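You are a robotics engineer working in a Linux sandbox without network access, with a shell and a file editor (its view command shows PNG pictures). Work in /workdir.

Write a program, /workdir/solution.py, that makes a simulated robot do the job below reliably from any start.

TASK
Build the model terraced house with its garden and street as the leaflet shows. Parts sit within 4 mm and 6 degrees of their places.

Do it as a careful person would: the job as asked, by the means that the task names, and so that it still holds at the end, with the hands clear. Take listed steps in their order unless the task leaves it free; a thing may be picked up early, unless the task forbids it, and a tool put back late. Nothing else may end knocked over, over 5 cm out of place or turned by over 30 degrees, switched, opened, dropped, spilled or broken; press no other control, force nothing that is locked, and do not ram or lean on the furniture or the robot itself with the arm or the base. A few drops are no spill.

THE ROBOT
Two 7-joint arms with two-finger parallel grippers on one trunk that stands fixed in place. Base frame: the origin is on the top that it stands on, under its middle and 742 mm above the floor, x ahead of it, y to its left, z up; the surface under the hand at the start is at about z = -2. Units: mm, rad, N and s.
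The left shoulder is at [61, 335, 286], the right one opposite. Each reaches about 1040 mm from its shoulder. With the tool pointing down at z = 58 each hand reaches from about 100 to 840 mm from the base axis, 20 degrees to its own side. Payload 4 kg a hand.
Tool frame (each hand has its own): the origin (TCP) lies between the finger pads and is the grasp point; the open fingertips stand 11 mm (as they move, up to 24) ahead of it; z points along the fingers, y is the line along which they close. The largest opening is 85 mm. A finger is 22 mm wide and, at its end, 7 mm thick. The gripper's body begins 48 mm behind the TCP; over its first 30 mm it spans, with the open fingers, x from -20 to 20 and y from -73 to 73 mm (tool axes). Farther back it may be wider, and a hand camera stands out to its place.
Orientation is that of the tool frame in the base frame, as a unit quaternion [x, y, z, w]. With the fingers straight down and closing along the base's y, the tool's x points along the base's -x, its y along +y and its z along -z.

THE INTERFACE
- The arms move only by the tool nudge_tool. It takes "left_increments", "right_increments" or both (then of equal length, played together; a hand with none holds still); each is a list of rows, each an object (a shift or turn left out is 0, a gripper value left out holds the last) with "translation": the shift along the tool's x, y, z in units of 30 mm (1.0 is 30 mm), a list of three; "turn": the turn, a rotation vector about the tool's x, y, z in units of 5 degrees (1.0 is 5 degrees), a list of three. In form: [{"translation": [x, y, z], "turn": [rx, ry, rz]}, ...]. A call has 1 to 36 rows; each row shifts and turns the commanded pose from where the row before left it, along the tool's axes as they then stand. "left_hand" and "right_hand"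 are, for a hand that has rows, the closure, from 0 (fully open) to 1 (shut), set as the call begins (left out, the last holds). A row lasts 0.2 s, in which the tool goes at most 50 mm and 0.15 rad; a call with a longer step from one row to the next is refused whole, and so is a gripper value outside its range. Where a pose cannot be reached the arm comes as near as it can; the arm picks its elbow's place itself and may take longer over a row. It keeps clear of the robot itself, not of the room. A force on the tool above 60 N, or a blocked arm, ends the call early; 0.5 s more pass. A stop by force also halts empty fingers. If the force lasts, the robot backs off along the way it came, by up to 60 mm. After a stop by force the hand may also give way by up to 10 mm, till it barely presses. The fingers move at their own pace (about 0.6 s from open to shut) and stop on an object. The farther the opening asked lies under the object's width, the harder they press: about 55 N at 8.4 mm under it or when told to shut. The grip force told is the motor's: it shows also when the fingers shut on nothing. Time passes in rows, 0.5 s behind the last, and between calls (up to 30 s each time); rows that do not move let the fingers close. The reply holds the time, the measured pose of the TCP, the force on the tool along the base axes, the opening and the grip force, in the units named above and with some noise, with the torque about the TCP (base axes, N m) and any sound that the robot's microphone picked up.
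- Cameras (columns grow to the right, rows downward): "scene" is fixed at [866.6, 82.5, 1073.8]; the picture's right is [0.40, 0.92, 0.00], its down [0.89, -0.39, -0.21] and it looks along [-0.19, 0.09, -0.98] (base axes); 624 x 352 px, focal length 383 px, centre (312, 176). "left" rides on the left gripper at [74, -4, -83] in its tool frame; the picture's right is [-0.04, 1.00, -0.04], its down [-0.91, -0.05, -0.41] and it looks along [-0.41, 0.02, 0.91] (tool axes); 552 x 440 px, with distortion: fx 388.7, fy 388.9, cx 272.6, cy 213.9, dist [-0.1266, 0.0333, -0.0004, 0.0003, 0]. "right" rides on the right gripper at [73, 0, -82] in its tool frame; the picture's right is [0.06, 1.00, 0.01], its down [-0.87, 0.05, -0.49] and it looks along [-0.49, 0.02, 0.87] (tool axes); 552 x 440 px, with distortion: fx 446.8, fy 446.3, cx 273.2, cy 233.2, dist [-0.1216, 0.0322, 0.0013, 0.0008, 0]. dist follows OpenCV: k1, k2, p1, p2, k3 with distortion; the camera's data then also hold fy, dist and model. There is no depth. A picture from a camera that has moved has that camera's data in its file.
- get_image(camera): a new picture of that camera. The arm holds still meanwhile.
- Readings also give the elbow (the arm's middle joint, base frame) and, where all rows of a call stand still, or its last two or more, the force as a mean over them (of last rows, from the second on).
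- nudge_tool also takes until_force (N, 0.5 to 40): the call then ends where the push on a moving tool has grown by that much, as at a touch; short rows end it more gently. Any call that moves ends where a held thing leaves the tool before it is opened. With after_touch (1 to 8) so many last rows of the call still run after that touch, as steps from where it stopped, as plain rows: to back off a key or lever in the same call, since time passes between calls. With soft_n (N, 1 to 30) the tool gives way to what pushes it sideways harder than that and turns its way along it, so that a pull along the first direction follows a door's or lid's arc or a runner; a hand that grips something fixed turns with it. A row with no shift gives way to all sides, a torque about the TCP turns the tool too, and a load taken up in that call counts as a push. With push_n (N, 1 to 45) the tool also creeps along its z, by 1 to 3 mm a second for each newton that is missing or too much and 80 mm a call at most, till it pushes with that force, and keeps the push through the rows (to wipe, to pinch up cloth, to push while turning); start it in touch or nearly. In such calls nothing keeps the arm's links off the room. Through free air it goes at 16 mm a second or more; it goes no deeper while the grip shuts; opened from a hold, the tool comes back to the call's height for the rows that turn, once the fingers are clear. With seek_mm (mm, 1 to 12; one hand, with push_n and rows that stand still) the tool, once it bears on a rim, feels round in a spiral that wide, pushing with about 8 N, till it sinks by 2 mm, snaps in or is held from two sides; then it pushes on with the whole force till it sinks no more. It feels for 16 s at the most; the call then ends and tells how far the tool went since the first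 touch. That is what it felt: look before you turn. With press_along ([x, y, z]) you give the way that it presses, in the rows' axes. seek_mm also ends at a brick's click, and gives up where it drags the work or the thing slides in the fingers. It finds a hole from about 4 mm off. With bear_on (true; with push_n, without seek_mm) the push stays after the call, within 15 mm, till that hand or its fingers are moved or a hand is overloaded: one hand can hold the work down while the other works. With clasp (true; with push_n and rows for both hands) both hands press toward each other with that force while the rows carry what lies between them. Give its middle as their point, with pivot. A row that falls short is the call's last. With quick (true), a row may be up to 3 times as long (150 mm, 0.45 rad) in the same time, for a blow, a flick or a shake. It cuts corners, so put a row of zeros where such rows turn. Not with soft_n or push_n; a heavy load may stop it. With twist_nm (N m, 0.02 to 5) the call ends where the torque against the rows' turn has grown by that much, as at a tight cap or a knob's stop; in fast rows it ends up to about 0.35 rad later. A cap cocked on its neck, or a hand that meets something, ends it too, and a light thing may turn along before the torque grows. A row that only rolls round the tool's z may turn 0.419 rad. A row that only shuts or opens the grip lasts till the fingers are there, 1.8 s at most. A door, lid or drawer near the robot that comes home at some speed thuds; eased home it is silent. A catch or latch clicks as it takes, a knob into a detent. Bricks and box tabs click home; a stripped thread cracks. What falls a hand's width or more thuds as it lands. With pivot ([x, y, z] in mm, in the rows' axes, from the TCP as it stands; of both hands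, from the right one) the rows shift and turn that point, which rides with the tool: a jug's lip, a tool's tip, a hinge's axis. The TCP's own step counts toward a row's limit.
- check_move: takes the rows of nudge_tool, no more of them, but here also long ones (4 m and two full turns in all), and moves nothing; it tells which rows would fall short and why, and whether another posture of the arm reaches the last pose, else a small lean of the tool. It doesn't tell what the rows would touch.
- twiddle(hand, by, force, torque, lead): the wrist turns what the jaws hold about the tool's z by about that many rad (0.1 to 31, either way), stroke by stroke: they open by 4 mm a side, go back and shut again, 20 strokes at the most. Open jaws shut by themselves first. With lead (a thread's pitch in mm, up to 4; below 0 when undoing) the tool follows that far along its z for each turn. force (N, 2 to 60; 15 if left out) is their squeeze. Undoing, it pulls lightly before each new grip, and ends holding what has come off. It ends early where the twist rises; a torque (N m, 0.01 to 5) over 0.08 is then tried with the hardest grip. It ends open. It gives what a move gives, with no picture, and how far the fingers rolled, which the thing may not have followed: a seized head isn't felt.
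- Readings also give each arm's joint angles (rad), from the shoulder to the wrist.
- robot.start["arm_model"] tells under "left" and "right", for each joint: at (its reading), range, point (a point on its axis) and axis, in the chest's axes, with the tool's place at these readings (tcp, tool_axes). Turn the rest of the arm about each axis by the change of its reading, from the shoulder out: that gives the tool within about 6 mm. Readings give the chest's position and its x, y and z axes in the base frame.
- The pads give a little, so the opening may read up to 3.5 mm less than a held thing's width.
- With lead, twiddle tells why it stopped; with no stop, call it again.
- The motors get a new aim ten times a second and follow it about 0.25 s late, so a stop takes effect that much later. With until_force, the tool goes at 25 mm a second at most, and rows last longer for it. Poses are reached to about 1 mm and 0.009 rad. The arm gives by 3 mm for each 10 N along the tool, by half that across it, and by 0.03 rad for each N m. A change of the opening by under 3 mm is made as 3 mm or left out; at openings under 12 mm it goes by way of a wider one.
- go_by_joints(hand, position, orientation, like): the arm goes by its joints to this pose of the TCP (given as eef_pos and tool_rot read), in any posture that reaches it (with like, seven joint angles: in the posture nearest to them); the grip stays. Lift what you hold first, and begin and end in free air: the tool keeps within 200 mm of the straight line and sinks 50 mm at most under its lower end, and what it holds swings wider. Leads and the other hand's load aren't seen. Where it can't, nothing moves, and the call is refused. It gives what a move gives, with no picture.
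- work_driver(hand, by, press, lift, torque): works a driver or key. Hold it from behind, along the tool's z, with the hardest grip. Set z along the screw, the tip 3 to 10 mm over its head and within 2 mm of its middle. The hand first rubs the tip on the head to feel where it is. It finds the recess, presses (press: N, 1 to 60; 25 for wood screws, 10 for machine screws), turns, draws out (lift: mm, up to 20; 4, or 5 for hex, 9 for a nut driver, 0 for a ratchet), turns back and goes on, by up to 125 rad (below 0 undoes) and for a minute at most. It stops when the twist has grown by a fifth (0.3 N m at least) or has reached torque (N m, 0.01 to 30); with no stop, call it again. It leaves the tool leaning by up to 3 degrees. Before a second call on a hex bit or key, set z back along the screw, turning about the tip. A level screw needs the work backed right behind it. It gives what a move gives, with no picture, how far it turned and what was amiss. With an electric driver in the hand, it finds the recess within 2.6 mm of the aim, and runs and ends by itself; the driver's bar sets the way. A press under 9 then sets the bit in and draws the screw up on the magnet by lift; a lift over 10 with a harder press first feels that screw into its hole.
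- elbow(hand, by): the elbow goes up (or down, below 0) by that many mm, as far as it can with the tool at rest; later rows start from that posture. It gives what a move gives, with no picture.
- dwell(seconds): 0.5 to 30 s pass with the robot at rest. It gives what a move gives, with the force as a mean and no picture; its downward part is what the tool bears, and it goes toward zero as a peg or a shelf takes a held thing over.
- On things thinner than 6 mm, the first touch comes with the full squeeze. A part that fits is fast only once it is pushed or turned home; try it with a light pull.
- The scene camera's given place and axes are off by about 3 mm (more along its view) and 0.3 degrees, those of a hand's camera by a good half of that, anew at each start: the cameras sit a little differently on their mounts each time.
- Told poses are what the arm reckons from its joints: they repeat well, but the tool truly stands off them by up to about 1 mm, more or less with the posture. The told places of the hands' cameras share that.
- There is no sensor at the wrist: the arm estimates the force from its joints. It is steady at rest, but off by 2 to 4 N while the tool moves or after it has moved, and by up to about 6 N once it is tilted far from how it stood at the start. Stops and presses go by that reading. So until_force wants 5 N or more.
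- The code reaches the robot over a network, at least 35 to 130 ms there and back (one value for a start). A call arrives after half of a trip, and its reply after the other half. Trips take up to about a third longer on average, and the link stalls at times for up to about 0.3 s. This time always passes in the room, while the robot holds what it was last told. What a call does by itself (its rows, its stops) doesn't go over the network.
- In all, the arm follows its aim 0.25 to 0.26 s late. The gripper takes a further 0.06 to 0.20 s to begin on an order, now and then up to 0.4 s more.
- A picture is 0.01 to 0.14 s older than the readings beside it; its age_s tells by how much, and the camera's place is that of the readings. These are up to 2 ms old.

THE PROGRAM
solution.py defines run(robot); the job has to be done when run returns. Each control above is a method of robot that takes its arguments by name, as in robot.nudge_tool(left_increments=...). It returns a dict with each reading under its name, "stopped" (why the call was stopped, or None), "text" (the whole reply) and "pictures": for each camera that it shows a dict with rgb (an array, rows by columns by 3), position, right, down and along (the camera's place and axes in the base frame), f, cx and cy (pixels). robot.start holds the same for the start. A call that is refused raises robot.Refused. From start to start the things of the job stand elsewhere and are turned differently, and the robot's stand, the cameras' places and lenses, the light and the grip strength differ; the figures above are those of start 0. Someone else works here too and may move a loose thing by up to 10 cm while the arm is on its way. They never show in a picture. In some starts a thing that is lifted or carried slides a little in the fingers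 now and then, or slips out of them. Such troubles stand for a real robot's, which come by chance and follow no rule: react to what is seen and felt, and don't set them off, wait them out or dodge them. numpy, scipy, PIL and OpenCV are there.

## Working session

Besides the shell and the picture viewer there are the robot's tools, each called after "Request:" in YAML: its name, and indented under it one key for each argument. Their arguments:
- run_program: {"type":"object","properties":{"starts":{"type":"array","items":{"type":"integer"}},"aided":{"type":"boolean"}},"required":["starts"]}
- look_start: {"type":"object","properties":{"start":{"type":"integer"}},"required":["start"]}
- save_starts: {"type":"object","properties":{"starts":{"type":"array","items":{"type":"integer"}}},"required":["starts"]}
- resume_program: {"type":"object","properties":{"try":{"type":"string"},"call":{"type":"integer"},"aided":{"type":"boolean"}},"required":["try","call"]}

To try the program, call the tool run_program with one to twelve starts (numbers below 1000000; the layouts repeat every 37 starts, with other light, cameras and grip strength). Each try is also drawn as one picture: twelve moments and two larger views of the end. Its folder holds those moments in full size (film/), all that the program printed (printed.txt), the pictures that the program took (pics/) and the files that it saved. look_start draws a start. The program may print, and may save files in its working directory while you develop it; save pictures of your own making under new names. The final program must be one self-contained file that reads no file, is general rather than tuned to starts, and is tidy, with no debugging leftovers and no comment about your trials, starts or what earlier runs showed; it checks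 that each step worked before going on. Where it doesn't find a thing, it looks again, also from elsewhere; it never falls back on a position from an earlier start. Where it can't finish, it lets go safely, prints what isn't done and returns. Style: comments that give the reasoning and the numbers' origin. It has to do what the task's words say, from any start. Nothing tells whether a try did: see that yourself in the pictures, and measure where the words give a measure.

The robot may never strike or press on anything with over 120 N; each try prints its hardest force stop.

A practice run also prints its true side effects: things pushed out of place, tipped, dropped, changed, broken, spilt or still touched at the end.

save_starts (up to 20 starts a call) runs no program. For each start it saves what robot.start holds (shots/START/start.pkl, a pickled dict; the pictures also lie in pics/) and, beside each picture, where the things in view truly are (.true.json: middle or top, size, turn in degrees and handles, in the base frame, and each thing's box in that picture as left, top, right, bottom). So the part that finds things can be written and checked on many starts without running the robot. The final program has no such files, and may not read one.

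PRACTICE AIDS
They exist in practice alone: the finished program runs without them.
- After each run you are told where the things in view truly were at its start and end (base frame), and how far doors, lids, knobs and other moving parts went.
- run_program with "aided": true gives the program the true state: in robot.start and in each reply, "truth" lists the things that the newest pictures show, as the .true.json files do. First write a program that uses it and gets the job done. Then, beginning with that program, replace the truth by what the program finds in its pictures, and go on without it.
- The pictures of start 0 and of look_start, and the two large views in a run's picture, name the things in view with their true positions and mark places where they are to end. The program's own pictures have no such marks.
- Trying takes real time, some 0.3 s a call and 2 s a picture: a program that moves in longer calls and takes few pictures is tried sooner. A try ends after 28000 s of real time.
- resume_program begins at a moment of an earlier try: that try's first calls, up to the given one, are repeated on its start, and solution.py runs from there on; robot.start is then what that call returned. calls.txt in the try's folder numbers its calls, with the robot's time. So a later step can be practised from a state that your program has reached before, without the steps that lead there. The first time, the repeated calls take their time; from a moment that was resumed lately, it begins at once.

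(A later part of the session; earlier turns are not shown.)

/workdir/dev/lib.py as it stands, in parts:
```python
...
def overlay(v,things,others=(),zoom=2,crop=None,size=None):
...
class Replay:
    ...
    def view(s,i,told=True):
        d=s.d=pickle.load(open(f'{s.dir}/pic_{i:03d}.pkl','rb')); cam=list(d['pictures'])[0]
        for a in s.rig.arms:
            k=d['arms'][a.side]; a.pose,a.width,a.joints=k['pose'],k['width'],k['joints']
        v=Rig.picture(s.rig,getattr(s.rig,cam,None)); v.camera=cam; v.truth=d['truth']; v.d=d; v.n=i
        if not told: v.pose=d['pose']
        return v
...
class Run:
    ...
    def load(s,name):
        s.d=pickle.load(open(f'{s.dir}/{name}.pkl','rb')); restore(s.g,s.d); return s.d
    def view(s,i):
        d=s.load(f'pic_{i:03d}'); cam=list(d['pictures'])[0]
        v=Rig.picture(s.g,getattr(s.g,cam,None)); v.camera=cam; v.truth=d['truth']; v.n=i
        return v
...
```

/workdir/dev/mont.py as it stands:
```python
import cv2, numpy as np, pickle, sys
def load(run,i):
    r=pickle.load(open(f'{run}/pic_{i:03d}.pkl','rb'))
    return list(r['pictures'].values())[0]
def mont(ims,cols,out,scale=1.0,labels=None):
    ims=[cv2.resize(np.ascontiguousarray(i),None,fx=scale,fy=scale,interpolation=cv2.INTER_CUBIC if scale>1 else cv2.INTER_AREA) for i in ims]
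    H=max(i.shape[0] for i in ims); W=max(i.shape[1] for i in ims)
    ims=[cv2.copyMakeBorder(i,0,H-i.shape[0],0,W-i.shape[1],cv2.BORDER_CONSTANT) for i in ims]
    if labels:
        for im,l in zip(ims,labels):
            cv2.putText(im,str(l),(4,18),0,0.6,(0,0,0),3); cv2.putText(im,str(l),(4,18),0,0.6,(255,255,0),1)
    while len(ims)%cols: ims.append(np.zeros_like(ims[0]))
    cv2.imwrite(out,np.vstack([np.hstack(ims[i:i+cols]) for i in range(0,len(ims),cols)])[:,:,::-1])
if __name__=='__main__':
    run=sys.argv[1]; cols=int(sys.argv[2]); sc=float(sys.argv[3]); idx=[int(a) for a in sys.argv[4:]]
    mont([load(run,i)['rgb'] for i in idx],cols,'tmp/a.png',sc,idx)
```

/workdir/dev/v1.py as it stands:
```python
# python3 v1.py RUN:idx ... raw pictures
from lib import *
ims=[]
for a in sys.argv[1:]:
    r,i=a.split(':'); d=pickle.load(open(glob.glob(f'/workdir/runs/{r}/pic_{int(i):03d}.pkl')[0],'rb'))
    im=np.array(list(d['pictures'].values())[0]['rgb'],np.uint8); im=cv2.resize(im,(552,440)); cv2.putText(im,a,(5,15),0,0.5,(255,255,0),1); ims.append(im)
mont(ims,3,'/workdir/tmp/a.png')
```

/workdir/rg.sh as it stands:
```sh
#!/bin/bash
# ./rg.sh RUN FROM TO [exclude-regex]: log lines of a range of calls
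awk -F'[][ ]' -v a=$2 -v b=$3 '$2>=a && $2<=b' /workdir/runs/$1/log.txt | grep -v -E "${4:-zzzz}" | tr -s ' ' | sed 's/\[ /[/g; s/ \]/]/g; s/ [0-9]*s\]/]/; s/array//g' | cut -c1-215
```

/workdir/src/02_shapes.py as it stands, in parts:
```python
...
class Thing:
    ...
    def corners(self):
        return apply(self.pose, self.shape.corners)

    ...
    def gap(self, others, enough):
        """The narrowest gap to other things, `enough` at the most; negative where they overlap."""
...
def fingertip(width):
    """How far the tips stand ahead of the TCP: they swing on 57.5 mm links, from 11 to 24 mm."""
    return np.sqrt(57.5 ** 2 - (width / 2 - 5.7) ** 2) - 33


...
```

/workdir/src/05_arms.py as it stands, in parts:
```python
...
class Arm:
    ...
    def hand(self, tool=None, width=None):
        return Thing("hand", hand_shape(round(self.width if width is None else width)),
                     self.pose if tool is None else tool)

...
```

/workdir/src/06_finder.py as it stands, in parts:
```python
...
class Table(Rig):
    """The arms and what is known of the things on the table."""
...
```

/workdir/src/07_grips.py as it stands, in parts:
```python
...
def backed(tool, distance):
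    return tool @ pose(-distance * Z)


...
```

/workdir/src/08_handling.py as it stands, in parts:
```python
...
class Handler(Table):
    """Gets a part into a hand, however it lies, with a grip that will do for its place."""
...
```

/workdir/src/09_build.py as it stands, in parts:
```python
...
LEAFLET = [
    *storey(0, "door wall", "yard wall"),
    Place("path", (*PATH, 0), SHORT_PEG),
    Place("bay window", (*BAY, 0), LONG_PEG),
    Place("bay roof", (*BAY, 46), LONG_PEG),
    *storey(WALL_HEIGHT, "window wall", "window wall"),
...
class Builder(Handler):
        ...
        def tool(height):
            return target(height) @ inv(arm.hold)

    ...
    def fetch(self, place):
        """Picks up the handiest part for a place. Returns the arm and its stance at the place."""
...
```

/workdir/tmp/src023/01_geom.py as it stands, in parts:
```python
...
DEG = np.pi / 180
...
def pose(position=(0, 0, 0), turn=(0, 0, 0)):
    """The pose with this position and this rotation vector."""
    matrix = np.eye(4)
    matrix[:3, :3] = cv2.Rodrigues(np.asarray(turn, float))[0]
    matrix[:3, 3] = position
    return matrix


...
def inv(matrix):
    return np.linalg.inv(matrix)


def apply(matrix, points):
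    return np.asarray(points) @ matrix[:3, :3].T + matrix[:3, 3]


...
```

```bash
cd /workdir && ./rg.sh 025_start19 515 730 | head -120; ls runs/025_start19 | grep -v pic_ | head -60
```

```text
[517] in place plain wall 121 1.12 [-0.38 0.01 0.19]
[522] == plain wall
[526] review plain wall 1.0 1.09 [-0.03 0.16 0.13] 123
[526] plan right [590.82 -269.21 36.63] w 4 tip [0. 0. 42.22] cost 0.0 0.0 z [0. 0. -1.]
[531] hover 124 1.16 [-0.49 0.34 0.] [0. 0. 0.06]
[534] shut 4.0 3.8 [0.07 -0.73 -0.62]
[535] MISHAP the plain wall has slipped out
[561] house 125 0.51 [1.39 -1.53 0.54]
[587] find plain wall (([560.63, -259.19, 15.46]), ([0.03, 0.98, 0.21]), 1.2)
[587] walls []
[587] == plain wall
[591] review plain wall 1.0 1.19 [-0.07 0.31 1.01] 136
[591] handover right 5.31 1.32 [-36.34 -11.07 33.06] [-6.56 0. 68.33] [-0.17 -0.7 -0.69]
[596] hover 137 1.23 [-0.52 -0.41 0.] [0. 0. -0.04]
[599] MISHAP the fingers did not get a proper hold of the plain wall
[624] house 138 0.52 [0.12 0.1 0.42]
[650] find plain wall (([560.59, -259.24, 15.15]), ([0.02, 0.98, 0.21]), 1.19)
[650] walls []
[650] == plain wall
[654] review plain wall 1.0 1.2 [0.14 0.1 1.27] 149
[654] handover right 5.32 1.32 [36.34 11.07 33.06] [-6.56 0. 68.33] [-0.17 -0.7 -0.69]
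[659] hover 150 1.21 [-0.54 -0.38 -0.] [0. 0. -0.07]
[662] MISHAP the fingers did not get a proper hold of the plain wall
[687] house 151 0.52 [0.1 -0.22 -0.01]
[713] find plain wall (([560.48, -259.06, 15.23]), ([-0.03, 0.98, -0.2]), 1.19)
[713] walls []
[713] == plain wall
[717] review plain wall 1.0 1.17 [0.16 0.16 0.99] 162
[717] handover right 6.23 1.32 [-36.34 -11.07 33.06] [-6.56 0. 68.33] [-0.17 -0.7 -0.69]
[722] hover 163 1.2 [-0.4 -0.43 0.] [-0. -0. -0.08]
[725] MISHAP the fingers did not get a proper hold of the plain wall
calls.txt
film
film.png
log.txt
moves.txt
pics
printed.txt
snap_041.pkl
snap_042.pkl
snap_044.pkl
snap_046.pkl
snap_049.pkl
snap_050.pkl
snap_052.pkl
snap_054.pkl
snap_060.pkl
snap_061.pkl
snap_063.pkl
snap_065.pkl
snap_074.pkl
snap_075.pkl
snap_077.pkl
snap_079.pkl
snap_081.pkl
snap_083.pkl
snap_086.pkl
snap_087.pkl
snap_089.pkl
snap_091.pkl
snap_093.pkl
snap_096.pkl
snap_097.pkl
snap_099.pkl
snap_101.pkl
snap_104.pkl
snap_105.pkl
snap_107.pkl
snap_109.pkl
snap_112.pkl
snap_113.pkl
snap_115.pkl
snap_117.pkl
snap_119.pkl
snap_121.pkl
snap_124.pkl
snap_137.pkl
snap_150.pkl
snap_163.pkl
snap_176.pkl
snap_189.pkl
snap_202.pkl
snap_215.pkl
solution.py
start.pkl
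step_166.pkl
step_203.pkl
step_258.pkl
step_295.pkl
step_367.pkl
step_408.pkl
```

```bash
cd /workdir && cat src/06_finder.py
```

```text
# ---------------------------------------------------------------------------------------------
# Finding the things
# ---------------------------------------------------------------------------------------------

class Unfinished(Exception):
    """Something stands in the way of the job that the program cannot put right."""


# How many of each part the kit holds, and how well such a part usually matches its model. Large
# things are looked for first, so that none is taken for a smaller one.
KIT = {"roof": (1, 0.55), "long wall": (4, 0.65), "plain wall": (4, 0.6), "bay window": (1, 0.75),
       "bay roof": (1, 0.65), "railing": (2, 0.55), "pillar box": (1, 0.6), "stack": (1, 0.7), "path": (1, 0.6),
       "tree": (1, 0.5), "lamp": (1, 0.38), "pot": (2, 0.6)}
LONG_WALLS = ("door wall", "yard wall", "window wall", "window wall")
FOUND, SURE = 0.62, 0.85                                 # of the usual match; chance gives up to half
BOARD_FOUND = 0.35                                       # plot and mat match by 0.45 or more, by chance up to 0.27


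def usual_match(name):
    return KIT.get(name, KIT["long wall"])[1]


def fallen_attitudes(name):
    """How a part may have fallen. A wall may come to lean at any angle on whatever is beside it."""
    if name.endswith("wall"):
        return [pose(turn=side * angle * DEG * X) for angle in (90, 78, 65, 50, 35, 18)
                for side in ((1, -1) if name in ONE_WAY else (1,))]
    return [toppled(model(name, 1.0), down) for down in ((X,) if name in ROUND else (X, -X, Y, -Y))]


class Table(Rig):
    """The arms and what is known of the things on the table."""

    def __init__(self, robot):
        super().__init__(robot)
        self.scale = 0.96                                # the middle of the kit's sizes, till measured
        self.plot = self.mat = self.leaflet = None
        self.missing = []                                # kinds of parts that are not found at present
        self.feet = []                                   # where those last stood
        self.built = {}                                  # the parts that are in their places, and those places

    def find_large(self, name, views, middle, half_sides, step, others=()):
        """Roughly finds the plot, the mat or the leaflet."""
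        shape = model(name, 1.0 if name == "leaflet" else self.scale)
        trials = sweep(shape, views, lattice(*half_sides, step) + middle, spun(shape, np.eye(4), period(name), 1.4 * step),
                       SOFT if step < 10 and len(views) == 1 else BROAD, wanted=8, middle_shows=name == "leaflet")
        found = [Thing(name, shape, where) for where in trials]
        for thing in found:
            play = Play([], thing.pose, (6, 6, 3), (0, 0, 1.5), 0.02 * (name != "leaflet"))
            thing.merit = search(thing, views, others, play, CLOSING_IN)
        return max(found, key=lambda thing: thing.merit)

    def lay_out(self, views):
        self.plot = self.find_large("plot", views, 550 * X, (280, 450), 8)
        beside = self.plot.pose[:3, 3] * (1, 1, 0) - MAT_HEIGHT * Z
        self.mat = self.find_large("bare mat", views, beside, (160, 300), 12, [self.plot])
        self.leaflet = self.find_large("leaflet", views[:1], beside - 300 * X, (220, 450), 12, [self.plot])
        self.things = [self.plot, self.mat, self.leaflet]
        for arm in self.arms:    # the table ends about 100 mm past the mat, and furniture stands close beside it
            arm.aside = max(arm.aside, np.sign(arm.shoulder[1]) * self.mat.middle[1] + self.mat.shape.high[0] + 100)

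    def measure_kit(self, views):
        """Fits the plot, the mat and the leaflet to the hands' views. The plot gives the kit's size."""
        plot, mat, leaflet = self.plot, self.mat, self.leaflet
        rounds = (BROAD, BROAD, SOFT, SOFT, SHARP, SHARP)
        for spread in (1.0, 0.3):
            search(plot, views, [], Play([], plot.pose, 7 * spread, (0, 0, spread), 0.015 * spread), rounds, 250)
        # The pads have fixed where each camera sits; it may yet be turned a little about them.
        mounts = [Play([view for view in views if view.arm is arm], inv(arm.mount), 0, (0.02, 0.02, 0.15), own=True)
                  for arm in self.arms]
        fit([plot], views, [Play([plot], plot.pose, 3, (0, 0, 1), 0.02)]
            + mounts + [Play([view], view.pose, 0.2, 0.02) for view in views], reaches=(3, 2, 2, 1.5))
        for arm, mount in zip(self.arms, mounts):
            arm.mount = arm.mount @ mount.change
        self.scale = round(self.scale * length(plot.pose[:3, 0]), 4)
        for thing in (plot, mat):
            thing.shape, thing.pose = model(thing.name, self.scale), squared(thing.pose)
        mat.pose[2, 3] = plot.corners[:, 2].min()
        leaflet.pose[2, 3] = mat.corners[:, 2].min()
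        for spread in (1.0, 0.3):
            search(mat, views, [plot], Play([], mat.pose, (8 * spread, 8 * spread, 0), (0, 0, spread)), rounds)
            search(leaflet, views, [plot], Play([], leaflet.pose, (15 * spread, 40 * spread, 0), (0, 0, 4 * spread)),
                   rounds, 300)
        mat.name, mat.shape = "mat", model("mat", self.scale)
        mat.pose = max(mat.pose, mat.pose @ pose(turn=np.pi * Z), key=lambda way: likelihood(mat.at(way), views, [plot]))
        search(mat, views, [plot], Play([], mat.pose, (1.5, 1.5, 0), (0, 0, 0.2)))
        self.things.append(Thing("table", Shape([(box(900, 900, (-30, 0)), "wood")], pitch=100), leaflet.pose.copy()))

    @staticmethod
    def past_rim(points, board):
        """How far points lie outside the mat or the plot, seen from above; negative on it."""
        return (np.abs(apply(inv(board.pose), points)) - board.shape.high)[..., :2].max(-1)

    def on_ground(self, points):
        """The points on the plot, the mat or the table that lie under these."""
        points = np.array(points, float)
        points[..., 2] = np.select([self.past_rim(points, board) < 0 for board in (self.plot, self.mat)],
                                   [self.plot.pose[2, 3], self.mat.pose[2, 3]], self.leaflet.pose[2, 3])
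        return points

    def may_tilt(self, thing):
        """Whether a part has fallen, or hangs so far over the mat's rim that it tips."""
        return (thing.pose[2, 2] < np.cos(3 * DEG)
                or self.past_rim(thing.corners, self.mat).min() < 1 and self.past_rim(thing.middle, self.mat) > -2)

    def resting_play(self, thing, mm):
        """The play of a part on the ground."""
        tilts, turn = self.may_tilt(thing), mm / thing.shape.radius / DEG
        return Play([thing], pose(thing.middle), (mm, mm, mm if tilts else 0.4), (turn * tilts, turn * tilts, turn))

    def set_on_ground(self, thing):
        """Puts right what the pictures leave open: a part neither floats nor sinks in."""
        points = apply(thing.pose, thing.shape.cage)
        off_rims = np.min([np.abs(self.past_rim(points, board)) for board in (self.plot, self.mat)], axis=0) > 2
        sunk = (self.on_ground(points) - points)[off_rims, 2]
        if len(sunk) and (sunk.max() > -4 or not self.may_tilt(thing)):
            thing.pose = raised(thing.pose, sunk.max())
        if thing.name in ROUND and thing.fallen:         # lying, it is to be pinched along its level y
            thing.pose = pointing(thing.pose[:3, 3], thing.pose[:3, 2], Z)
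        # Some parts, lying down, look much the same either way round; but the foot has stayed near where it stood.
        if self.feet and thing.name.endswith(("wall", "pot", "stack", "bay window")):
            thing.pose = min(thing.pose, thing.pose @ pose(2 * thing.shape.middle, np.pi * Y),
                             key=lambda way: length(self.feet - way[:2, 3]).min() + 2 * way[2, 3])

    def candidates(self, name, views, places, attitudes, wanted):
        """Likely poses for a part, best first, that none of the other things has taken."""
        shape, others, found = model(name, self.scale), self.obstacles(), []
        for other in others:
            local = apply(inv(other.pose), places + 5 * Z)
            inside = ((local > other.shape.low) & (local < other.shape.high)).all(1)
            inside[inside] = other.shape.outside(local[inside]) < -1
            places = places[~inside]
        for attitude in attitudes:
            span = period(name) if attitude[2, 2] > 0.999 else 2 * np.pi
            found += [Thing(name, shape, where) for where in
                      sweep(shape, views, places, spun(shape, attitude, span, 5), wanted=wanted)]
        for thing in found:
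            # A long part matches fairly well all along its length, so that way is searched most widely.
            sliding = (shape.high - shape.low) * 0.1 * (np.abs(thing.pose[2, :3]) < 0.3)
            for play in (Play([], thing.pose, sliding, 0), self.resting_play(thing, 2)):
                thing.merit = search(thing, self.showing(thing, views), others, play, (SOFT,) * 3, 50) / usual_match(name)
        return sorted(found, key=lambda thing: -thing.merit)

    @staticmethod
    def showing(thing, views, count=5):
        """The nearest views that have a thing in them."""
        views = [view for view in views if view.covers(np.vstack([thing.corners, thing.middle])).any()]
        return sorted(views, key=lambda view: length(view.eye - thing.middle))[:count]

    def judge(self, thing, views, *but):
        """Notes and returns how well a thing matches the views, given what else stands around."""
        match = Match(thing, self.showing(thing, views), self.obstacles(thing, *but))
        thing.merit = (match(thing.pose[None], SHARP)[0] + match(thing.pose[None], SOFT)[0]) / 2 / usual_match(thing.name)
        return thing.merit

    def free(self, thing, *but):
        return not any(thing.overlaps(other) for other in self.obstacles(*but) if other.name not in ("mat", "table"))

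    def best_of(self, candidates, views, best):
        """The candidate that matches best once refined, if it beats the best so far. Only those that stand a
        chance are refined."""
        for thing in [thing for thing in candidates if self.free(thing)][:12]:
            if best and thing.merit < best.merit - 0.15:
                break
            search(thing, self.showing(thing, views), self.obstacles(), self.resting_play(thing, 1.5))
            fit([thing], self.showing(thing, views), [self.resting_play(thing, 1.5)], self.obstacles(), (3, 2, 2))
            if self.judge(thing, views) > (best.merit if best else 0) and self.free(thing):
                best = thing
        return best

    def find_parts(self, views, places, fallen):
        """Looks at these places for the parts that are missing: standing or, if allowed, lying or leaning."""
        places, explained = self.on_ground(places), []
        for name in sorted(self.missing, key=list(KIT).index):
            for view, thing in itertools.product(views, self.obstacles(*explained)):
                view.explain(thing, self.obstacles(thing))
            explained, best = self.obstacles(), None
            for attitudes, wanted in [([np.eye(4)], 10), ([np.eye(4)], 90), (fallen_attitudes(name), 8)][:2 + fallen]:
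                if not (best and best.merit > SURE):
                    best = self.best_of(self.candidates(name, views, places, attitudes, wanted), views, best)
            log("  find", name, best and (best.middle, best.pose[2, :3], round(best.merit, 2)))
            if best and best.merit > FOUND:
                self.set_on_ground(best)
                self.things.append(best)
                self.missing.remove(name)

    def tell_walls_apart(self, views):
        """Names the long walls by where their panes are, and finds the door wall's front."""
        walls = [thing for thing in self.things if thing.name == "long wall"]

        def evidence(wall, name, turn):
            # Against any wall and in any light, a pane's log(blue / red) is higher by 0.3 or more.
            # This is how much of that ratio's variance such panes would explain.
            named, total = Thing(name, model(name, self.scale), wall.pose @ pose(turn=turn * Z)), 0.0
            shape, spots = named.shape, apply(named.pose, named.shape.spots)
            for view in views:
                area = (rotate(named.pose, shape.spot_normals * Y) * unit(view.eye - spots)).sum(1)
                shown = (area > 0.05) & view.shows(named, spots, self.obstacles(wall))
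                if shown.sum() > 20:
                    u, v = view.project(spots[shown])[0].round().astype(int).T
                    blue = np.log(view.rgb[v, u] + 10.0) @ (-1, 0, 1)
                    panes = 0.3 * (shape.spot_colours[shown] == list(COLOURS).index("glass"))
                    total += area[shown].sum() * (blue.var() - (blue - panes).var())
            return total

        readings = [{name: max(evidence(wall, name, turn) for turn in (0, np.pi)) for name in set(LONG_WALLS)}
                    for wall in walls]
        log("walls", [np.array([r[n] for n in LONG_WALLS[:3]]) for r in readings])
        unnamed = Counter(LONG_WALLS) - Counter(thing.name for thing in self.things)
        names = max(itertools.permutations(unnamed.elements()),
                    key=lambda names: sum(reading[name] for reading, name in zip(readings, names)))
        for wall, name in zip(walls, names):
            wall.name, wall.shape = name, model(name, self.scale)
            wall.pose = max(wall.pose, wall.pose @ pose(turn=np.pi * Z), key=lambda way: self.judge(wall.at(way), views, wall))

    def look_over(self, wider):
        """Views of the whole mat in three staggered rows, so that no line of sight repeats."""
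        views = []
        for arm in (self.right, self.left):
            ways = np.sign(apply(inv(self.mat.pose), arm.shoulder + 2 * Y * arm.shoulder))    # to this arm's corner
            for x, y in ((430, 160), (260, 170), (90, 150), (130, 0), (300, 20), (450, 10),
                         (410, -130), (240, -120), (70, -135)):
                views.append(self.look_down(arm, apply(self.mat.pose, ways * (x, y, 0) * (1 + wider)), 335 * (1 + wider)))
            self.clear_away()
        return [view for view in views if view] or [self.picture()]

    def survey(self):
        """Finds the plot, the mat, the leaflet and every part."""
        for arm in (self.right, self.left):
            self.straighten(arm)
            self.set_width(arm, 50)
            arm.trim_camera(self.picture(arm))
            self.set_width(arm, WIDEST)
        views = []
        for wider in (0, 0.1, 0.2):
            self.lay_out([self.picture(), *views])
            views = self.look_over(wider)
            self.measure_kit(views)
            self.missing = [name for name, (count, _) in KIT.items() for _ in range(count)]
            log("survey", self.scale, [(t.name, t.pose[:3, 3], round(likelihood(t, views, self.things[:3]), 2)) for t in self.things[:3]])
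            if min(likelihood(board, views, [self.plot]) for board in (self.plot, self.mat)) > BOARD_FOUND - wider / 2:
                self.find_parts(views, self.all_over(100 + 400 * wider), wider > 0)
            if not self.missing:
                break
        if not self.loose():
            raise Unfinished("the kit is not to be found")
        self.tell_walls_apart(views)

    def all_over(self, margin):
        return apply(self.mat.pose, lattice(*(self.mat.shape.high[:2] + margin), 4))

    def loose(self):
        return [thing for thing in self.obstacles(*self.built) if thing.name in (*KIT, *LONG_WALLS)]

    def share_shown(self, thing, view):
        return len(view.outline(thing, self.obstacles())[0]) / max(len(view.outline(thing, None)[0]), 1)

    def review(self, arm, part, lost=False):
        """Looks at a part and its neighbours afresh, and finds again those that have moved, or the part
        itself if it is lost. Says whether all was as thought."""
        view, gone = self.look_down(arm, self.on_ground(part.middle), 290), [part] * lost
        for thing in self.loose() if view else ():
            whole = self.share_shown(thing, view)
            if thing not in gone and whole > (0.4 if thing is part else 0.85):
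                trial = thing.at(thing.pose)
                search(trial, [view], self.obstacles(thing), Play([], trial.pose, (1, 1, 0.3), 0), (SOFT, SHARP), 30)
                if self.judge(trial, [view], thing) < FOUND * min(thing.merit, 1) * (1 if thing is part else 0.75):
                    gone.append(thing)
                if thing is part or trial.merit < 0.7: log("  review", thing.name, round(whole, 2), round(trial.merit, 2), (trial.pose - thing.pose)[:3, 3], view.n)  # DEV
        if gone:
            self.find_again(gone)
        return not gone

    def find_again(self, gone):
        """Looks for things round about where they last were, then farther afield."""
        for thing in gone:
            self.things.remove(thing)
            self.missing.append(thing.name if thing.name in KIT else "long wall")
        self.feet, spots = [thing.pose[:2, 3] for thing in gone], self.on_ground([thing.middle for thing in gone])
        centre = (spots.min(0) + spots.max(0)) / 2
        for radius in length(spots - centre).max() + np.array([125, 200]):
            if self.missing:
                views, places = self.look_round(centre, radius), lattice(radius, radius, 4)
                self.find_parts(views, centre + places[length(places) < radius], True)
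                self.tell_walls_apart(views)
        if self.missing:
            self.find_anywhere()

    def find_anywhere(self):
        """Looks all over the mat, and around it, for the parts that are missing."""
        views = self.look_over(0.1)
        self.find_parts(views, self.all_over(160), True)
        self.tell_walls_apart(views)
```

```bash
cd /workdir && grep -E "^ *(59[5-9]|600)\b" runs/025_start19/moves.txt | cut -c1-300; grep -E "^ *(59[5-9]|600)\b" runs/025_start19/calls.txt | cut -c1-300; cd dev && python3 v1.py 025_start19:136 025_start19:137 025_start19:131 025_start19:133
```

```text
595 926.1 nudge r 1 {} [558.8, -294.3, 60.2] F [-0.1, -2.6, -0.1] w 85.1 0.1 q [ 0.27  0.77  0.3   1.6  -0.24  0.84 -1.57]  
597 927.2 nudge r 1 {'right_hand': 0.1791357638548744} [558.8, -294.3, 60.2] F [0.0, -2.5, 0.0] w 70.3 0.1 q [ 0.27  0.77  0.3   1.6  -0.24  0.84 -1.57]  
598 930.0 nudge r 10 {'until_force': 8} [559.3, -295.8, 32.8] F [-1.2, -0.9, 0.5] w 71.0 0.0 q [ 0.25  0.81  0.28  1.64 -0.26  0.75 -1.54] stopped in row 10 (right hand): the force on the tool changed by as much as was asked; the commanded pose now lies on the row's line, as far along as the tool go
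599 931.5 nudge r 5 {} [560.4, -294.8, 77.7] F [-0.6, -2.1, -2.7] w 70.3 0.1 q [ 0.27  0.73  0.3   1.61 -0.24  0.85 -1.56]  
600 932.4 nudge r 1 {} [560.3, -294.8, 77.3] F [-0.7, -2.2, -2.8] w 70.3 0.1 q [ 0.27  0.73  0.3   1.61 -0.24  0.85 -1.56]  
595 926.1 s nudge_tool
596 926.1 s get_image
597 927.2 s nudge_tool
598 930.0 s nudge_tool
599 931.5 s nudge_tool
600 932.4 s nudge_tool
```

View /workdir/tmp/a.png

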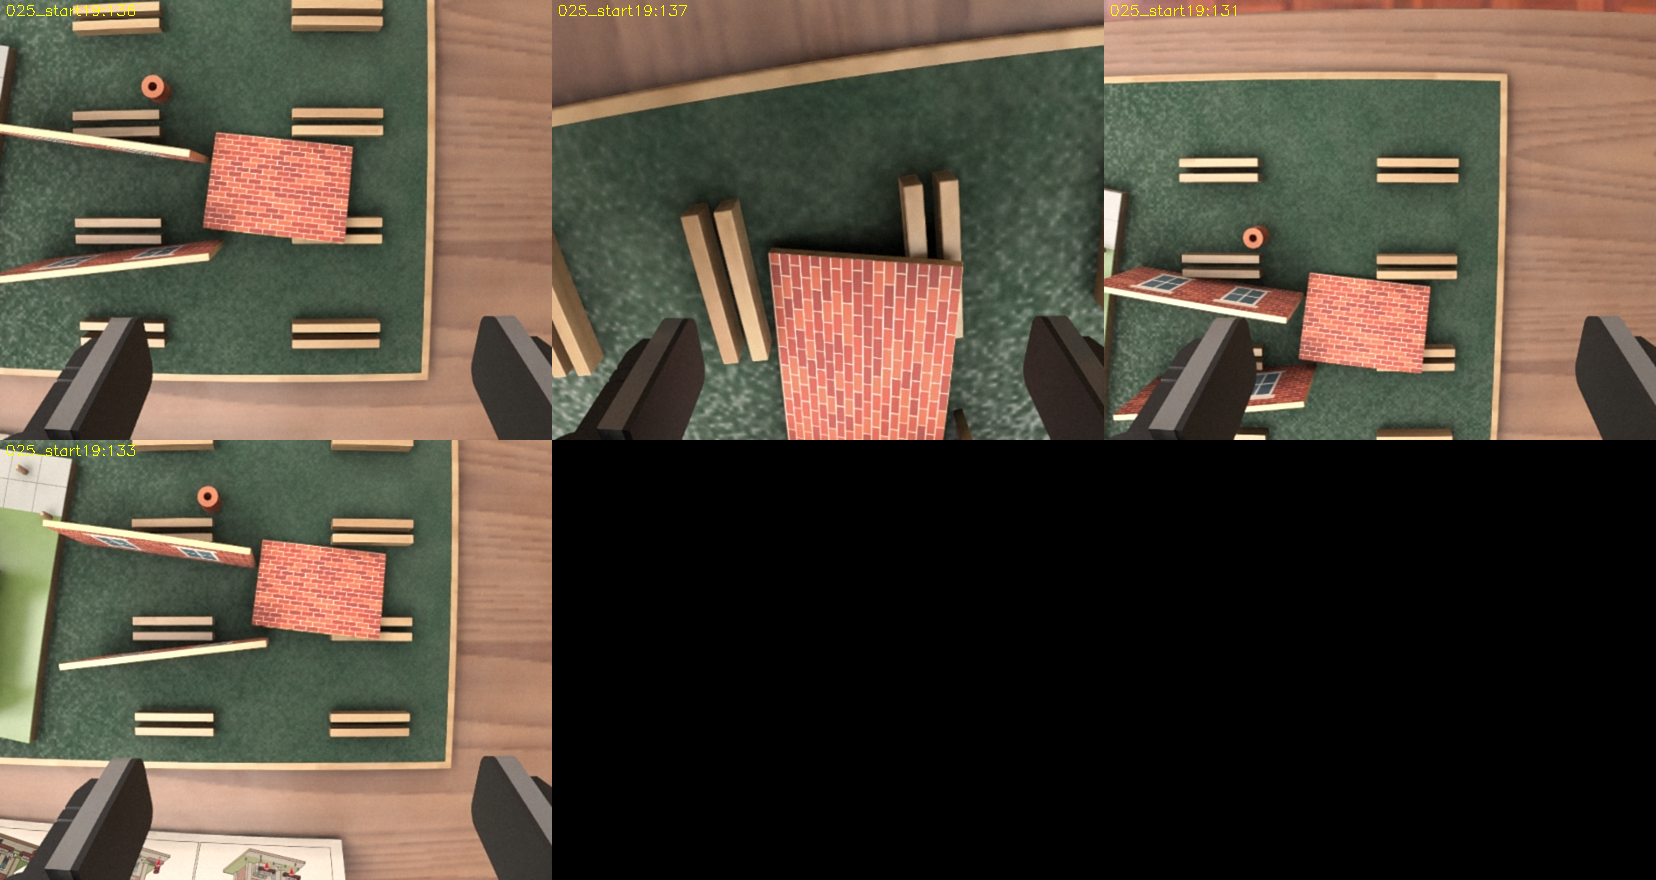

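```bash
cd /workdir && grep -E "until_force': 8" runs/025_start19/moves.txt | tail -7 | cut -c1-170; ls runs/025_start19/step_*; cat dev/p4.py; cd dev && python3 sn.py 025_start19 137; cat sn.py | head -40
```

```text
598 930.0 nudge r 10 {'until_force': 8} [559.3, -295.8, 32.8] F [-1.2, -0.9, 0.5] w 71.0 0.0 q [ 0.25  0.81  0.28  1.64 -0.26  0.75 -1.54] stopped in row 10 (right hand):
661 1010.6 nudge r 10 {'until_force': 8} [559.5, -295.8, 33.0] F [-1.6, -0.6, 1.1] w 71.0 0.3 q [ 0.29  0.82  0.36  1.63 -0.35  0.78 -1.47] stopped in row 10 (right hand)
724 1091.7 nudge r 10 {'until_force': 8} [558.9, -295.1, 32.4] F [-1.8, -0.3, 2.8] w 71.0 0.4 q [ 0.34  0.82  0.41  1.66 -0.4   0.76 -1.43] stopped in row 10 (right hand)
787 1170.9 nudge r 10 {'until_force': 8} [557.6, -295.5, 33.3] F [-1.1, -0.8, 1.4] w 70.3 0.1 q [ 0.36  0.83  0.46  1.65 -0.45  0.79 -1.38] stopped in row 10 (right hand)
851 1253.2 nudge r 10 {'until_force': 8} [559.0, -295.9, 31.7] F [0.4, -1.2, 6.5] w 72.3 3.4 q [ 0.23  0.8   0.25  1.65 -0.24  0.74 -1.55]  
915 1335.2 nudge r 10 {'until_force': 8} [558.8, -296.5, 33.0] F [-1.0, -1.6, 1.4] w 70.3 0.1 q [ 0.28  0.81  0.34  1.64 -0.33  0.76 -1.48] stopped in row 10 (right hand)
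978 1414.4 nudge r 10 {'until_force': 8} [559.4, -295.9, 32.8] F [-0.6, -1.1, 1.6] w 71.0 0.2 q [ 0.32  0.82  0.4   1.64 -0.38  0.79 -1.44] stopped in row 10 (right hand)
runs/025_start19/step_166.pkl
runs/025_start19/step_203.pkl
runs/025_start19/step_258.pkl
runs/025_start19/step_295.pkl
runs/025_start19/step_367.pkl
runs/025_start19/step_408.pkl
runs/025_start19/step_445.pkl
runs/025_start19/step_480.pkl
runs/025_start19/step_522.pkl
runs/025_start19/step_587.pkl
runs/025_start19/step_650.pkl
runs/025_start19/step_713.pkl
runs/025_start19/step_776.pkl
runs/025_start19/step_840.pkl
runs/025_start19/step_904.pkl
runs/025_start19/step_967.pkl
# python3 p4.py RUN:CALL[:name]... : does fetch find a plan from that step dump?
import lib
from lib import *
class Done(Exception): pass
def tk(self,arm,part,st):
    t=inv(st.hold); print('   TAKE',part.name,arm.side,'w',round(st.width,1),'open',round(st.opening),'tip',apply(t,fingertip(st.width)*Z),'z',st.tool[:3,2],'skew',round(np.arcsin(min(abs(t[1,1]),1))/DEG)); raise Done
Handler.take=tk; Table.review=lambda *a,**k:True
for a in sys.argv[1:]:
    run,c=a.split(':'); r=Run(run); r.load('step_'+c); g=r.g; place=[p for p in LEAFLET if p not in g.built.values()][0]
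    t0=time.time(); print(a,place.name)
    try: g.fetch(place)
    except (Done,Mishap) as e: print('  ',repr(e),round(time.time()-t0))
# python3 dev/sn.py RUN [-r radius] idx...  : overlay of the fitted things at a measure
from lib import *
args=sys.argv[2:]; R=None
if args[0]=='-r': R=float(args[1]); args=args[2:]
r=Run(sys.argv[1]); ims=[]
for i in map(int,args):
    s=pickle.load(open(f'{r.dir}/snap_{i:03d}.pkl','rb'))
    for n,p in s['views']:
        v=r.view(n); v.pose=p
        for t,(_,q) in zip(r.g.things,s['things']): t.pose=q
        T=[r.g.things[k] for k in s['drawn']]
        c=Thing('c',Shape([(box(R,R,R),'wood')]),T[0].pose) if R else Thing('c',Shape([(T[0].shape.corners*(1.25,1,1.2)-(0,0,20),'wood')]),T[0].pose)
        ims.append(overlay(v,T,r.g.things,crop=c,size=600))
mont(ims,2,'/workdir/tmp/a.png')
```

```bash
cd /workdir && sed -n 1,367p src/02_shapes.py | grep -n -E "def |MAT|BAR|PAD" | head -80; grep -n -A32 "^def fingertip" src/*.py
```

```text
29:def box(xs, ys, zs):
35:def prism(outline, height):
39:def ring(radius, z, x=0.0, y=0.0, sides=20):
45:def turned(profile, x=0.0, y=0.0, sides=20):
50:def peg(x, y, foot, top):
57:    def __init__(self, corners, colour):
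70:    def outside(self, points):
74:    def crossing(self, origins, rays, swell=0.0):
91:    def __init__(self, solids, lines=(), patches=(), scale=1.0, pitch=1.5):
114:    def _along(edges, pitch):
123:    def _paint(self, solids, patches, count=900):
141:    def outside(self, points):
144:    def clearance(self, points, enough):
154:    def blocks(self, eye, points, swell, spare):
172:    def __init__(self, name, shape, where):
177:    def middle(self):
181:    def corners(self):
185:    def fallen(self):
188:    def at(self, where):
191:    def overlaps(self, other):
197:    def gap(self, others, enough):
210:PAD_LENGTH, PAD_HALF_WIDTH = 37.5, 11.0
214:def fingertip(width):
220:def hand_shape(width):
226:    finger = [(box(PAD_HALF_WIDTH, (gap, gap + 7), (tip - PAD_LENGTH, tip)), "black"),
238:def pads_shape(width):
258:MAT_HEIGHT = 7.5
261:def holes(places, height):
265:def rectangle(xs, ys, z):
269:def plot_model():
285:def wall_model(width, face, back=None, panes=()):
292:def roof_model():
302:def mat_model(fittings):
307:    return dict(solids=[(box(440.5, 163, (-MAT_HEIGHT, 0)), "wood")] + (bars + pegs if fittings else []),
312:def leaflet_model():
318:def bay_outline(half, front_half, front):
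359:def period(name):
365:def model(name, scale):
src/02_shapes.py:214:def fingertip(width):
src/02_shapes.py-215-    """How far the tips stand ahead of the TCP: they swing on 57.5 mm links, from 11 to 24 mm."""
src/02_shapes.py-216-    return np.sqrt(57.5 ** 2 - (width / 2 - 5.7) ** 2) - 33
src/02_shapes.py-217-
src/02_shapes.py-218-
src/02_shapes.py-219-@lru_cache(maxsize=None)
src/02_shapes.py-220-def hand_shape(width):
src/02_shapes.py-221-    tip, gap = fingertip(width), width / 2
src/02_shapes.py-222-    linkage = [(14, gap + 1, tip - 39), (14, gap + 14, tip - 38), (14, gap + 29, tip - 45),
src/02_shapes.py-223-               (19.5, gap + 1, tip - 50), (19.5, gap + 14, tip - 50), (14, gap + 33, tip - 52),
src/02_shapes.py-224-               (14, 63 + 0.1 * width, -62 - 0.28 * width), (14, 58 + 0.1 * width, -72 - 0.28 * width),
src/02_shapes.py-225-               (19.5, 7, -85)]
src/02_shapes.py-226-    finger = [(box(PAD_HALF_WIDTH, (gap, gap + 7), (tip - PAD_LENGTH, tip)), "black"),
src/02_shapes.py-227-              (box(8, (gap + 7, gap + 13.5), (tip - 39, tip - 6)), None),
src/02_shapes.py-228-              (np.array([(side * x, y, z) for x, y, z in linkage for side in (-1, 1)]), None)]
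src/02_shapes.py-229-    camera = [(x, y, z) for x, z in ((60, -88), (80, -77), (98, -107), (76, -120), (36, -126), (36, -112))
src/02_shapes.py-230-              for y in (-22, 22)]
src/02_shapes.py-231-    body = [np.vstack([box(19, 22, (-47, -47)), box(24, 42, (-82, -100))]),
src/02_shapes.py-232-            turned([(30, -90), (38, -104), (38, -150), (46, -155), (50, -350)], sides=10),
src/02_shapes.py-233-            np.array(camera, float), box((-56, -28), 22, (-126, -78)), box((0, 82), 46, (-195, -145))]
src/02_shapes.py-234-    return Shape([(corners * (1, side, 1), colour) for corners, colour in finger for side in (-1, 1)]
src/02_shapes.py-235-                 + [(corners, None) for corners in body])
src/02_shapes.py-236-
src/02_shapes.py-237-
src/02_shapes.py-238-def pads_shape(width):
src/02_shapes.py-239-    """The two pads as they look, which is a little smaller than they are to the touch."""
src/02_shapes.py-240-    pad = box(10.5, (width / 2, width / 2 + 7.1), (-36.6, -0.9)) + fingertip(width) * Z
src/02_shapes.py-241-    rest = [box(8, (width / 2 + 7.1, width / 2 + 13.5), (-50, -7)), box(7, (width / 2 + 1, width / 2 + 13.5), (-50, -36.6))]
src/02_shapes.py-242-    return Shape([(corners * (1, side, 1), colour) for side in (-1, 1) for corners, colour in
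src/02_shapes.py-243-                  [(pad, "tiles")] + [(block + fingertip(width) * Z, None) for block in rest]], pitch=0.7)
src/02_shapes.py-244-
src/02_shapes.py-245-
src/02_shapes.py-246-# --- The kit, as measured in close pictures, for a plot 240 mm wide; it comes in several sizes. ---
```

View /workdir/tmp/a.png

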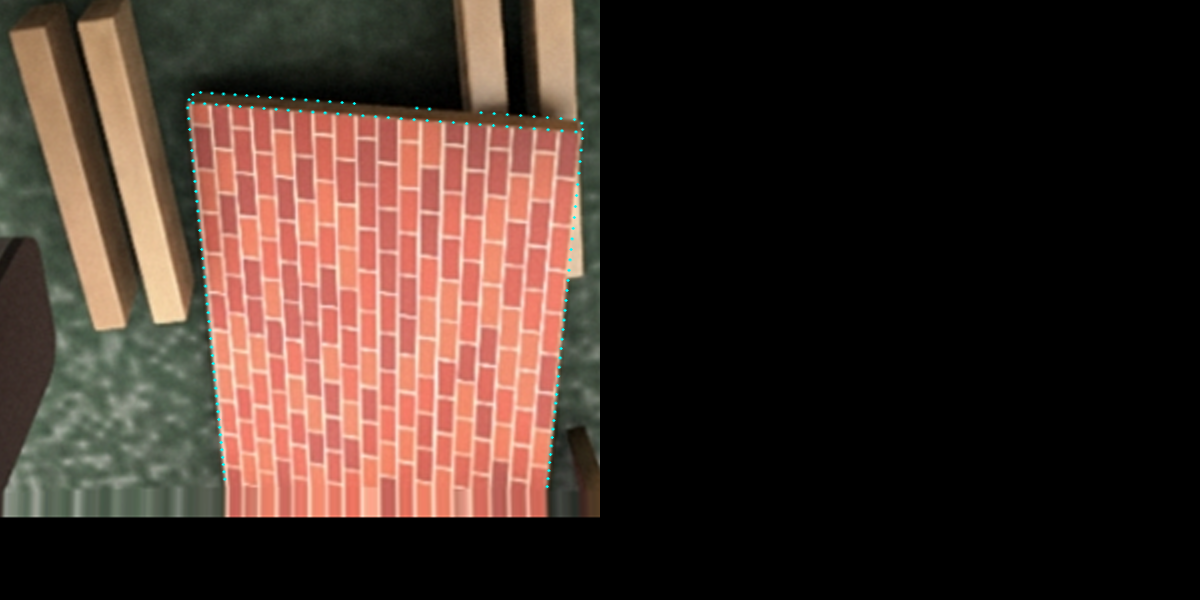

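```bash
cd /workdir && sed -n 141,153p src/02_shapes.py; sed -n 191,208p src/02_shapes.py; sed -n 246,260p src/02_shapes.py; sed -n 285,311p src/02_shapes.py; cd dev; cat > /workdir/tmp/q.py <<'E'
import lib
from lib import *
class Done(Exception): pass
def tk(self,arm,part,st):
    t=inv(st.hold); print('   TAKE',part.name,arm.side,'w',round(st.width,1),'open',round(st.opening),'tool',st.tool[:3,3],'z',st.tool[:3,2],'y',st.tool[:3,1],'skew',round(np.arcsin(min(abs(t[1,1]),1))/DEG))
    print('mat z',self.mat.pose[2,3],'scale',self.scale); print('corners in tool', apply(st.hold,part.shape.corners).round(1).tolist(), 'tip',fingertip(st.width),fingertip(st.opening)); print(part.corners.round(1).tolist())
    for w in (st.width,st.opening):
        print(w,[round(arm.hand(backed(st.tool,d),w).gap([self.mat],20),1) for d in (0,1,2,3,5,8)])
    raise Done
Handler.take=tk; Table.review=lambda *a,**k:True
for a in sys.argv[1:]:
    run,c=a.split(':'); r=Run(run); r.load('step_'+c); g=r.g; place=[p for p in LEAFLET if p not in g.built.values()][0]
    t0=time.time(); print(a,place.name)
    try: g.fetch(place)
    except (Done,Mishap) as e: print('  ',repr(e),round(time.time()-t0))
E
PYTHONPATH=. python3 ../tmp/q.py 025_start19:587
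```

```text
    def outside(self, points):
        return np.min([solid.outside(points) for solid in self.solids], axis=0)

    def clearance(self, points, enough):
        """How near the nearest point comes; distances over `enough` are not worked out."""
        points = points[((points > self.low - enough) & (points < self.high + enough)).all(1)]
        for solid in self.solids if len(points) else ():
            margin = max(enough, 0)
            near = points[((points > solid.low - margin) & (points < solid.high + margin)).all(1)]
            if len(near):
                enough = min(enough, solid.outside(near).min())
        return enough

    def overlaps(self, other):
        """Whether a good share of this thing's core lies in the other, or right against it."""
        core = apply(inv(other.pose) @ self.pose, 0.6 * self.shape.spots[:60] + 0.4 * self.shape.middle)
        return (length(self.middle - other.middle) < self.shape.radius + other.shape.radius
                and (other.shape.outside(core) < 3).mean() > 0.15)

    def gap(self, others, enough):
        """The narrowest gap to other things, `enough` at the most; negative where they overlap."""
        middle, corners, inward = self.middle, self.corners, inv(self.pose)
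        for other in others:
            if length(other.middle - middle) < self.shape.radius + other.shape.radius + enough:
                enough = other.shape.clearance(apply(inv(other.pose), corners), enough)
                enough = self.shape.clearance(apply(inward @ other.pose, other.shape.cage), enough)
        return enough


# --- The hand, in its tool frame (from the robot's description and its outline in pictures) ---

# --- The kit, as measured in close pictures, for a plot 240 mm wide; it comes in several sizes. ---
# A part's origin is the middle of its underside. The plot's is the middle of its top, with x to
# the right and y to the back as seen from the street.

HOUSE_Y, HALF_FRONT, HALF_SIDE = 40.0, 70.0, 50.0       # the walls' middle lines
POST_TOP, WALL_HEIGHT = 131.0, 65.0
BAY, PATH = (27.0, -25.5), (-34.0, -36.0)
RAILINGS = ((-84.0, -64.0), (20.0, -64.0))
TREE, PILLAR_BOX, LAMP = (102.0, -45.0), (-85.0, -95.0), (62.0, -94.0)
CHIMNEY_X, CHIMNEY_Z, CHIMNEY_PEG = -68.0, 53.0, 88.0   # on the roof
PLUG = 7.0                                              # under the roof; it goes between the walls
SHORT_PEG, LONG_PEG = 12.0, 56.0
MAT_HEIGHT = 7.5


def wall_model(width, face, back=None, panes=()):
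    half = width / 2
    patches = [(box(half, (-2, -2), (0, WALL_HEIGHT)), face), (box(half, (2, 2), (0, WALL_HEIGHT)), back or face)]
    patches += [(box(xs, (-2, -2 if back else 2), zs), "glass") for xs, zs in panes]
    return dict(solids=[(box(half, 2, (0, WALL_HEIGHT)), "wood")], patches=patches, pitch=2.0)


def roof_model():
    gable = [(x, y, z) for x in (-84, 84) for y, z in ((-67, PLUG), (67, PLUG), (-67, 11), (67, 11), (0, 51.2))]
    return dict(solids=[(np.array(gable, float), "slate"), (box((-45, 80.5), 3, (47, 62.5)), "clay"),
                        (box((CHIMNEY_X - 12, CHIMNEY_X + 12), 21, (36, CHIMNEY_Z)), "tiles"),
                        (box(66, 40, (0, PLUG)), None), (box(60, 46, (0, PLUG)), None)]
                + [(peg(CHIMNEY_X, side, CHIMNEY_Z, CHIMNEY_PEG), "wood") for side in (-11, 11)],
                patches=[(box((side, side), 67, (0, 52)), "brick") for side in (-84, 84)]
                + [(box(84, 67, (0, 11)), "brick")], pitch=2.0)


def mat_model(fittings):
    """The mat that the kit is laid out on; its fittings are eight pairs of bars and three pegs."""
    bars = [(box((x - 30, x + 30), (y + side * 2.8, y + side * 8.8), (0, 17)), "wood")
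            for x in (-372, -224) for y in (126, 54, -18, -90) for side in (-1, 1)]
    pegs = [(peg(394, y, 0, SHORT_PEG), "wood") for y in (125, 65, 5)]
    return dict(solids=[(box(440.5, 163, (-MAT_HEIGHT, 0)), "wood")] + (bars + pegs if fittings else []),
                lines=[(rectangle((-436, 436), (-158.5, 158.5), 0), Z)],
                patches=[(box(436, 158.5, 0), "felt")], pitch=4.0)

Traceback (most recent call last):
  File "/workdir/dev/../tmp/q.py", line 1, in <module>
    import lib
  File "/workdir/dev/lib.py", line 2, in <module>
    for _f in sorted(glob.glob('/workdir/src/*.py')): exec(compile(open(_f).read(),_f,'exec'))
                                                      ~~~~^^^^^^^^^^^^^^^^^^^^^^^^^^^^^^^^^^^^
  File "/workdir/src/01_geom.py", line 8, in <module>
    import cv2
ModuleNotFoundError: No module named 'cv2'
```

```bash
cd /workdir/dev; echo "PP=$PYTHONPATH"; python3 - 025_start19:587 < ../tmp/q.py
```

```text
025_start19:587 plain wall
 handover right 5.31 1.17 [-36.34 -11.07  33.06] [-6.56  0.   68.33] [-0.17 -0.7  -0.69]
   TAKE plain wall right w 61.9 open 70 tool [ 557.12 -295.02   27.39] z [-0.04 -0.02 -1.  ] y [-0.99  0.11  0.03] skew 10
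mat z 5.517652513716277 scale 0.9572
corners in tool [[8.1, -31.0, 14.8], [8.1, 30.3, 4.0], [8.1, -30.3, 18.5], [8.1, 31.0, 7.7], [-80.8, -31.0, 14.8], [-80.8, 30.3, 4.0], [-80.8, -30.3, 18.5], [-80.8, 31.0, 7.7]] tip 18.65013954213321 16.493296344490673
[[595.3, -218.5, 5.5], [534.8, -211.6, 18.4], [596.1, -218.5, 9.3], [535.6, -211.6, 22.2], [585.7, -306.8, 8.1], [525.2, -299.9, 21.0], [586.5, -306.8, 11.8], [526.0, -299.8, 24.7]]
61.937632919564706 [np.float64(1.6), np.float64(2.6), np.float64(3.6), np.float64(4.6), np.float64(6.4), np.float64(6.4)]
69.9376329195647 [np.float64(3.0), np.float64(3.0), np.float64(3.0), np.float64(3.0), np.float64(3.0), np.float64(2.9)]
   Done() 7
```

```bash
cd /workdir/dev; grep -n -A22 "^def overlay" lib.py; cat > /workdir/tmp/q2.py <<'E'
from lib import *
r=Run('025_start19'); r.load('step_587'); g=r.g
ims=[overlay(r.view(n),[g.mat],g.things) for n in (136,137)]
mont(ims,2,'/workdir/tmp/a.png'); print(g.mat.pose)
E
python3 - < ../tmp/q2.py
```

```text
15:def overlay(v,things,others=(),zoom=2,crop=None,size=None):
16-    P=[]
17-    for t in things:
18-        pts,st=v.outline(t,[*things,*others]); P.append(v.project(pts)[0])
19-    P=np.vstack(P); lo=np.zeros(2); hi=v.size
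20-    if crop is not None:
21-        Q=P if crop is True else v.project(apply(crop.pose,crop.shape.corners))[0]
22-        if len(Q):
23-            c=(Q.min(0)+Q.max(0))/2; r=min((Q.max(0)-Q.min(0)).max()/2+12,300); lo=c-r; hi=c+r
24-            if size: zoom=size/(2*r)
25-    M=np.array([[zoom,0,-lo[0]*zoom],[0,zoom,-lo[1]*zoom]])
26-    im=cv2.warpAffine(v.rgb,M,tuple(np.round((hi-lo)*zoom).astype(int)),flags=cv2.INTER_CUBIC)
27-    for p in (P-lo)*zoom: cv2.circle(im,tuple(np.round(p*16).astype(int)),14,(0,255,255),-1,cv2.LINE_AA,4)
28-    return im
29-NAMES={'model house plot':'plot','yard wall':'yard wall','front door wall':'door wall','two window wall':'window wall','plain brick wall':'plain wall','bay window':'bay window','bay roof':'bay roof','slate roof':'roof','chimney stack':'stack','chimney pot':'pot','tiled path':'path','garden railing':'railing'}
30-SC=[.992,.937,.945,.963,.940,.996,.988,.926,.943,.975,.963,.978]
31-def truth_things(T,s):
32-    out=[]
33-    for t in T:
34-        if t['name'] not in NAMES: continue
35-        n=NAMES[t['name']]; sh=model(n,s); R=pose(turn=(0,0,t['yaw']*DEG))
36-        c=np.array(t['centre']); c[2]=t['foot_top_z'][0]-sh.low[2]+sh.middle[2]
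37-        th=Thing(n,sh,pose(c)@R@pose(-sh.middle)); th.t=t; out.append(th)
[[ -0.02  -1.     0.   592.03]
 [  1.    -0.02   0.    57.21]
 [  0.     0.     1.     5.52]
 [  0.     0.     0.     1.  ]]
```

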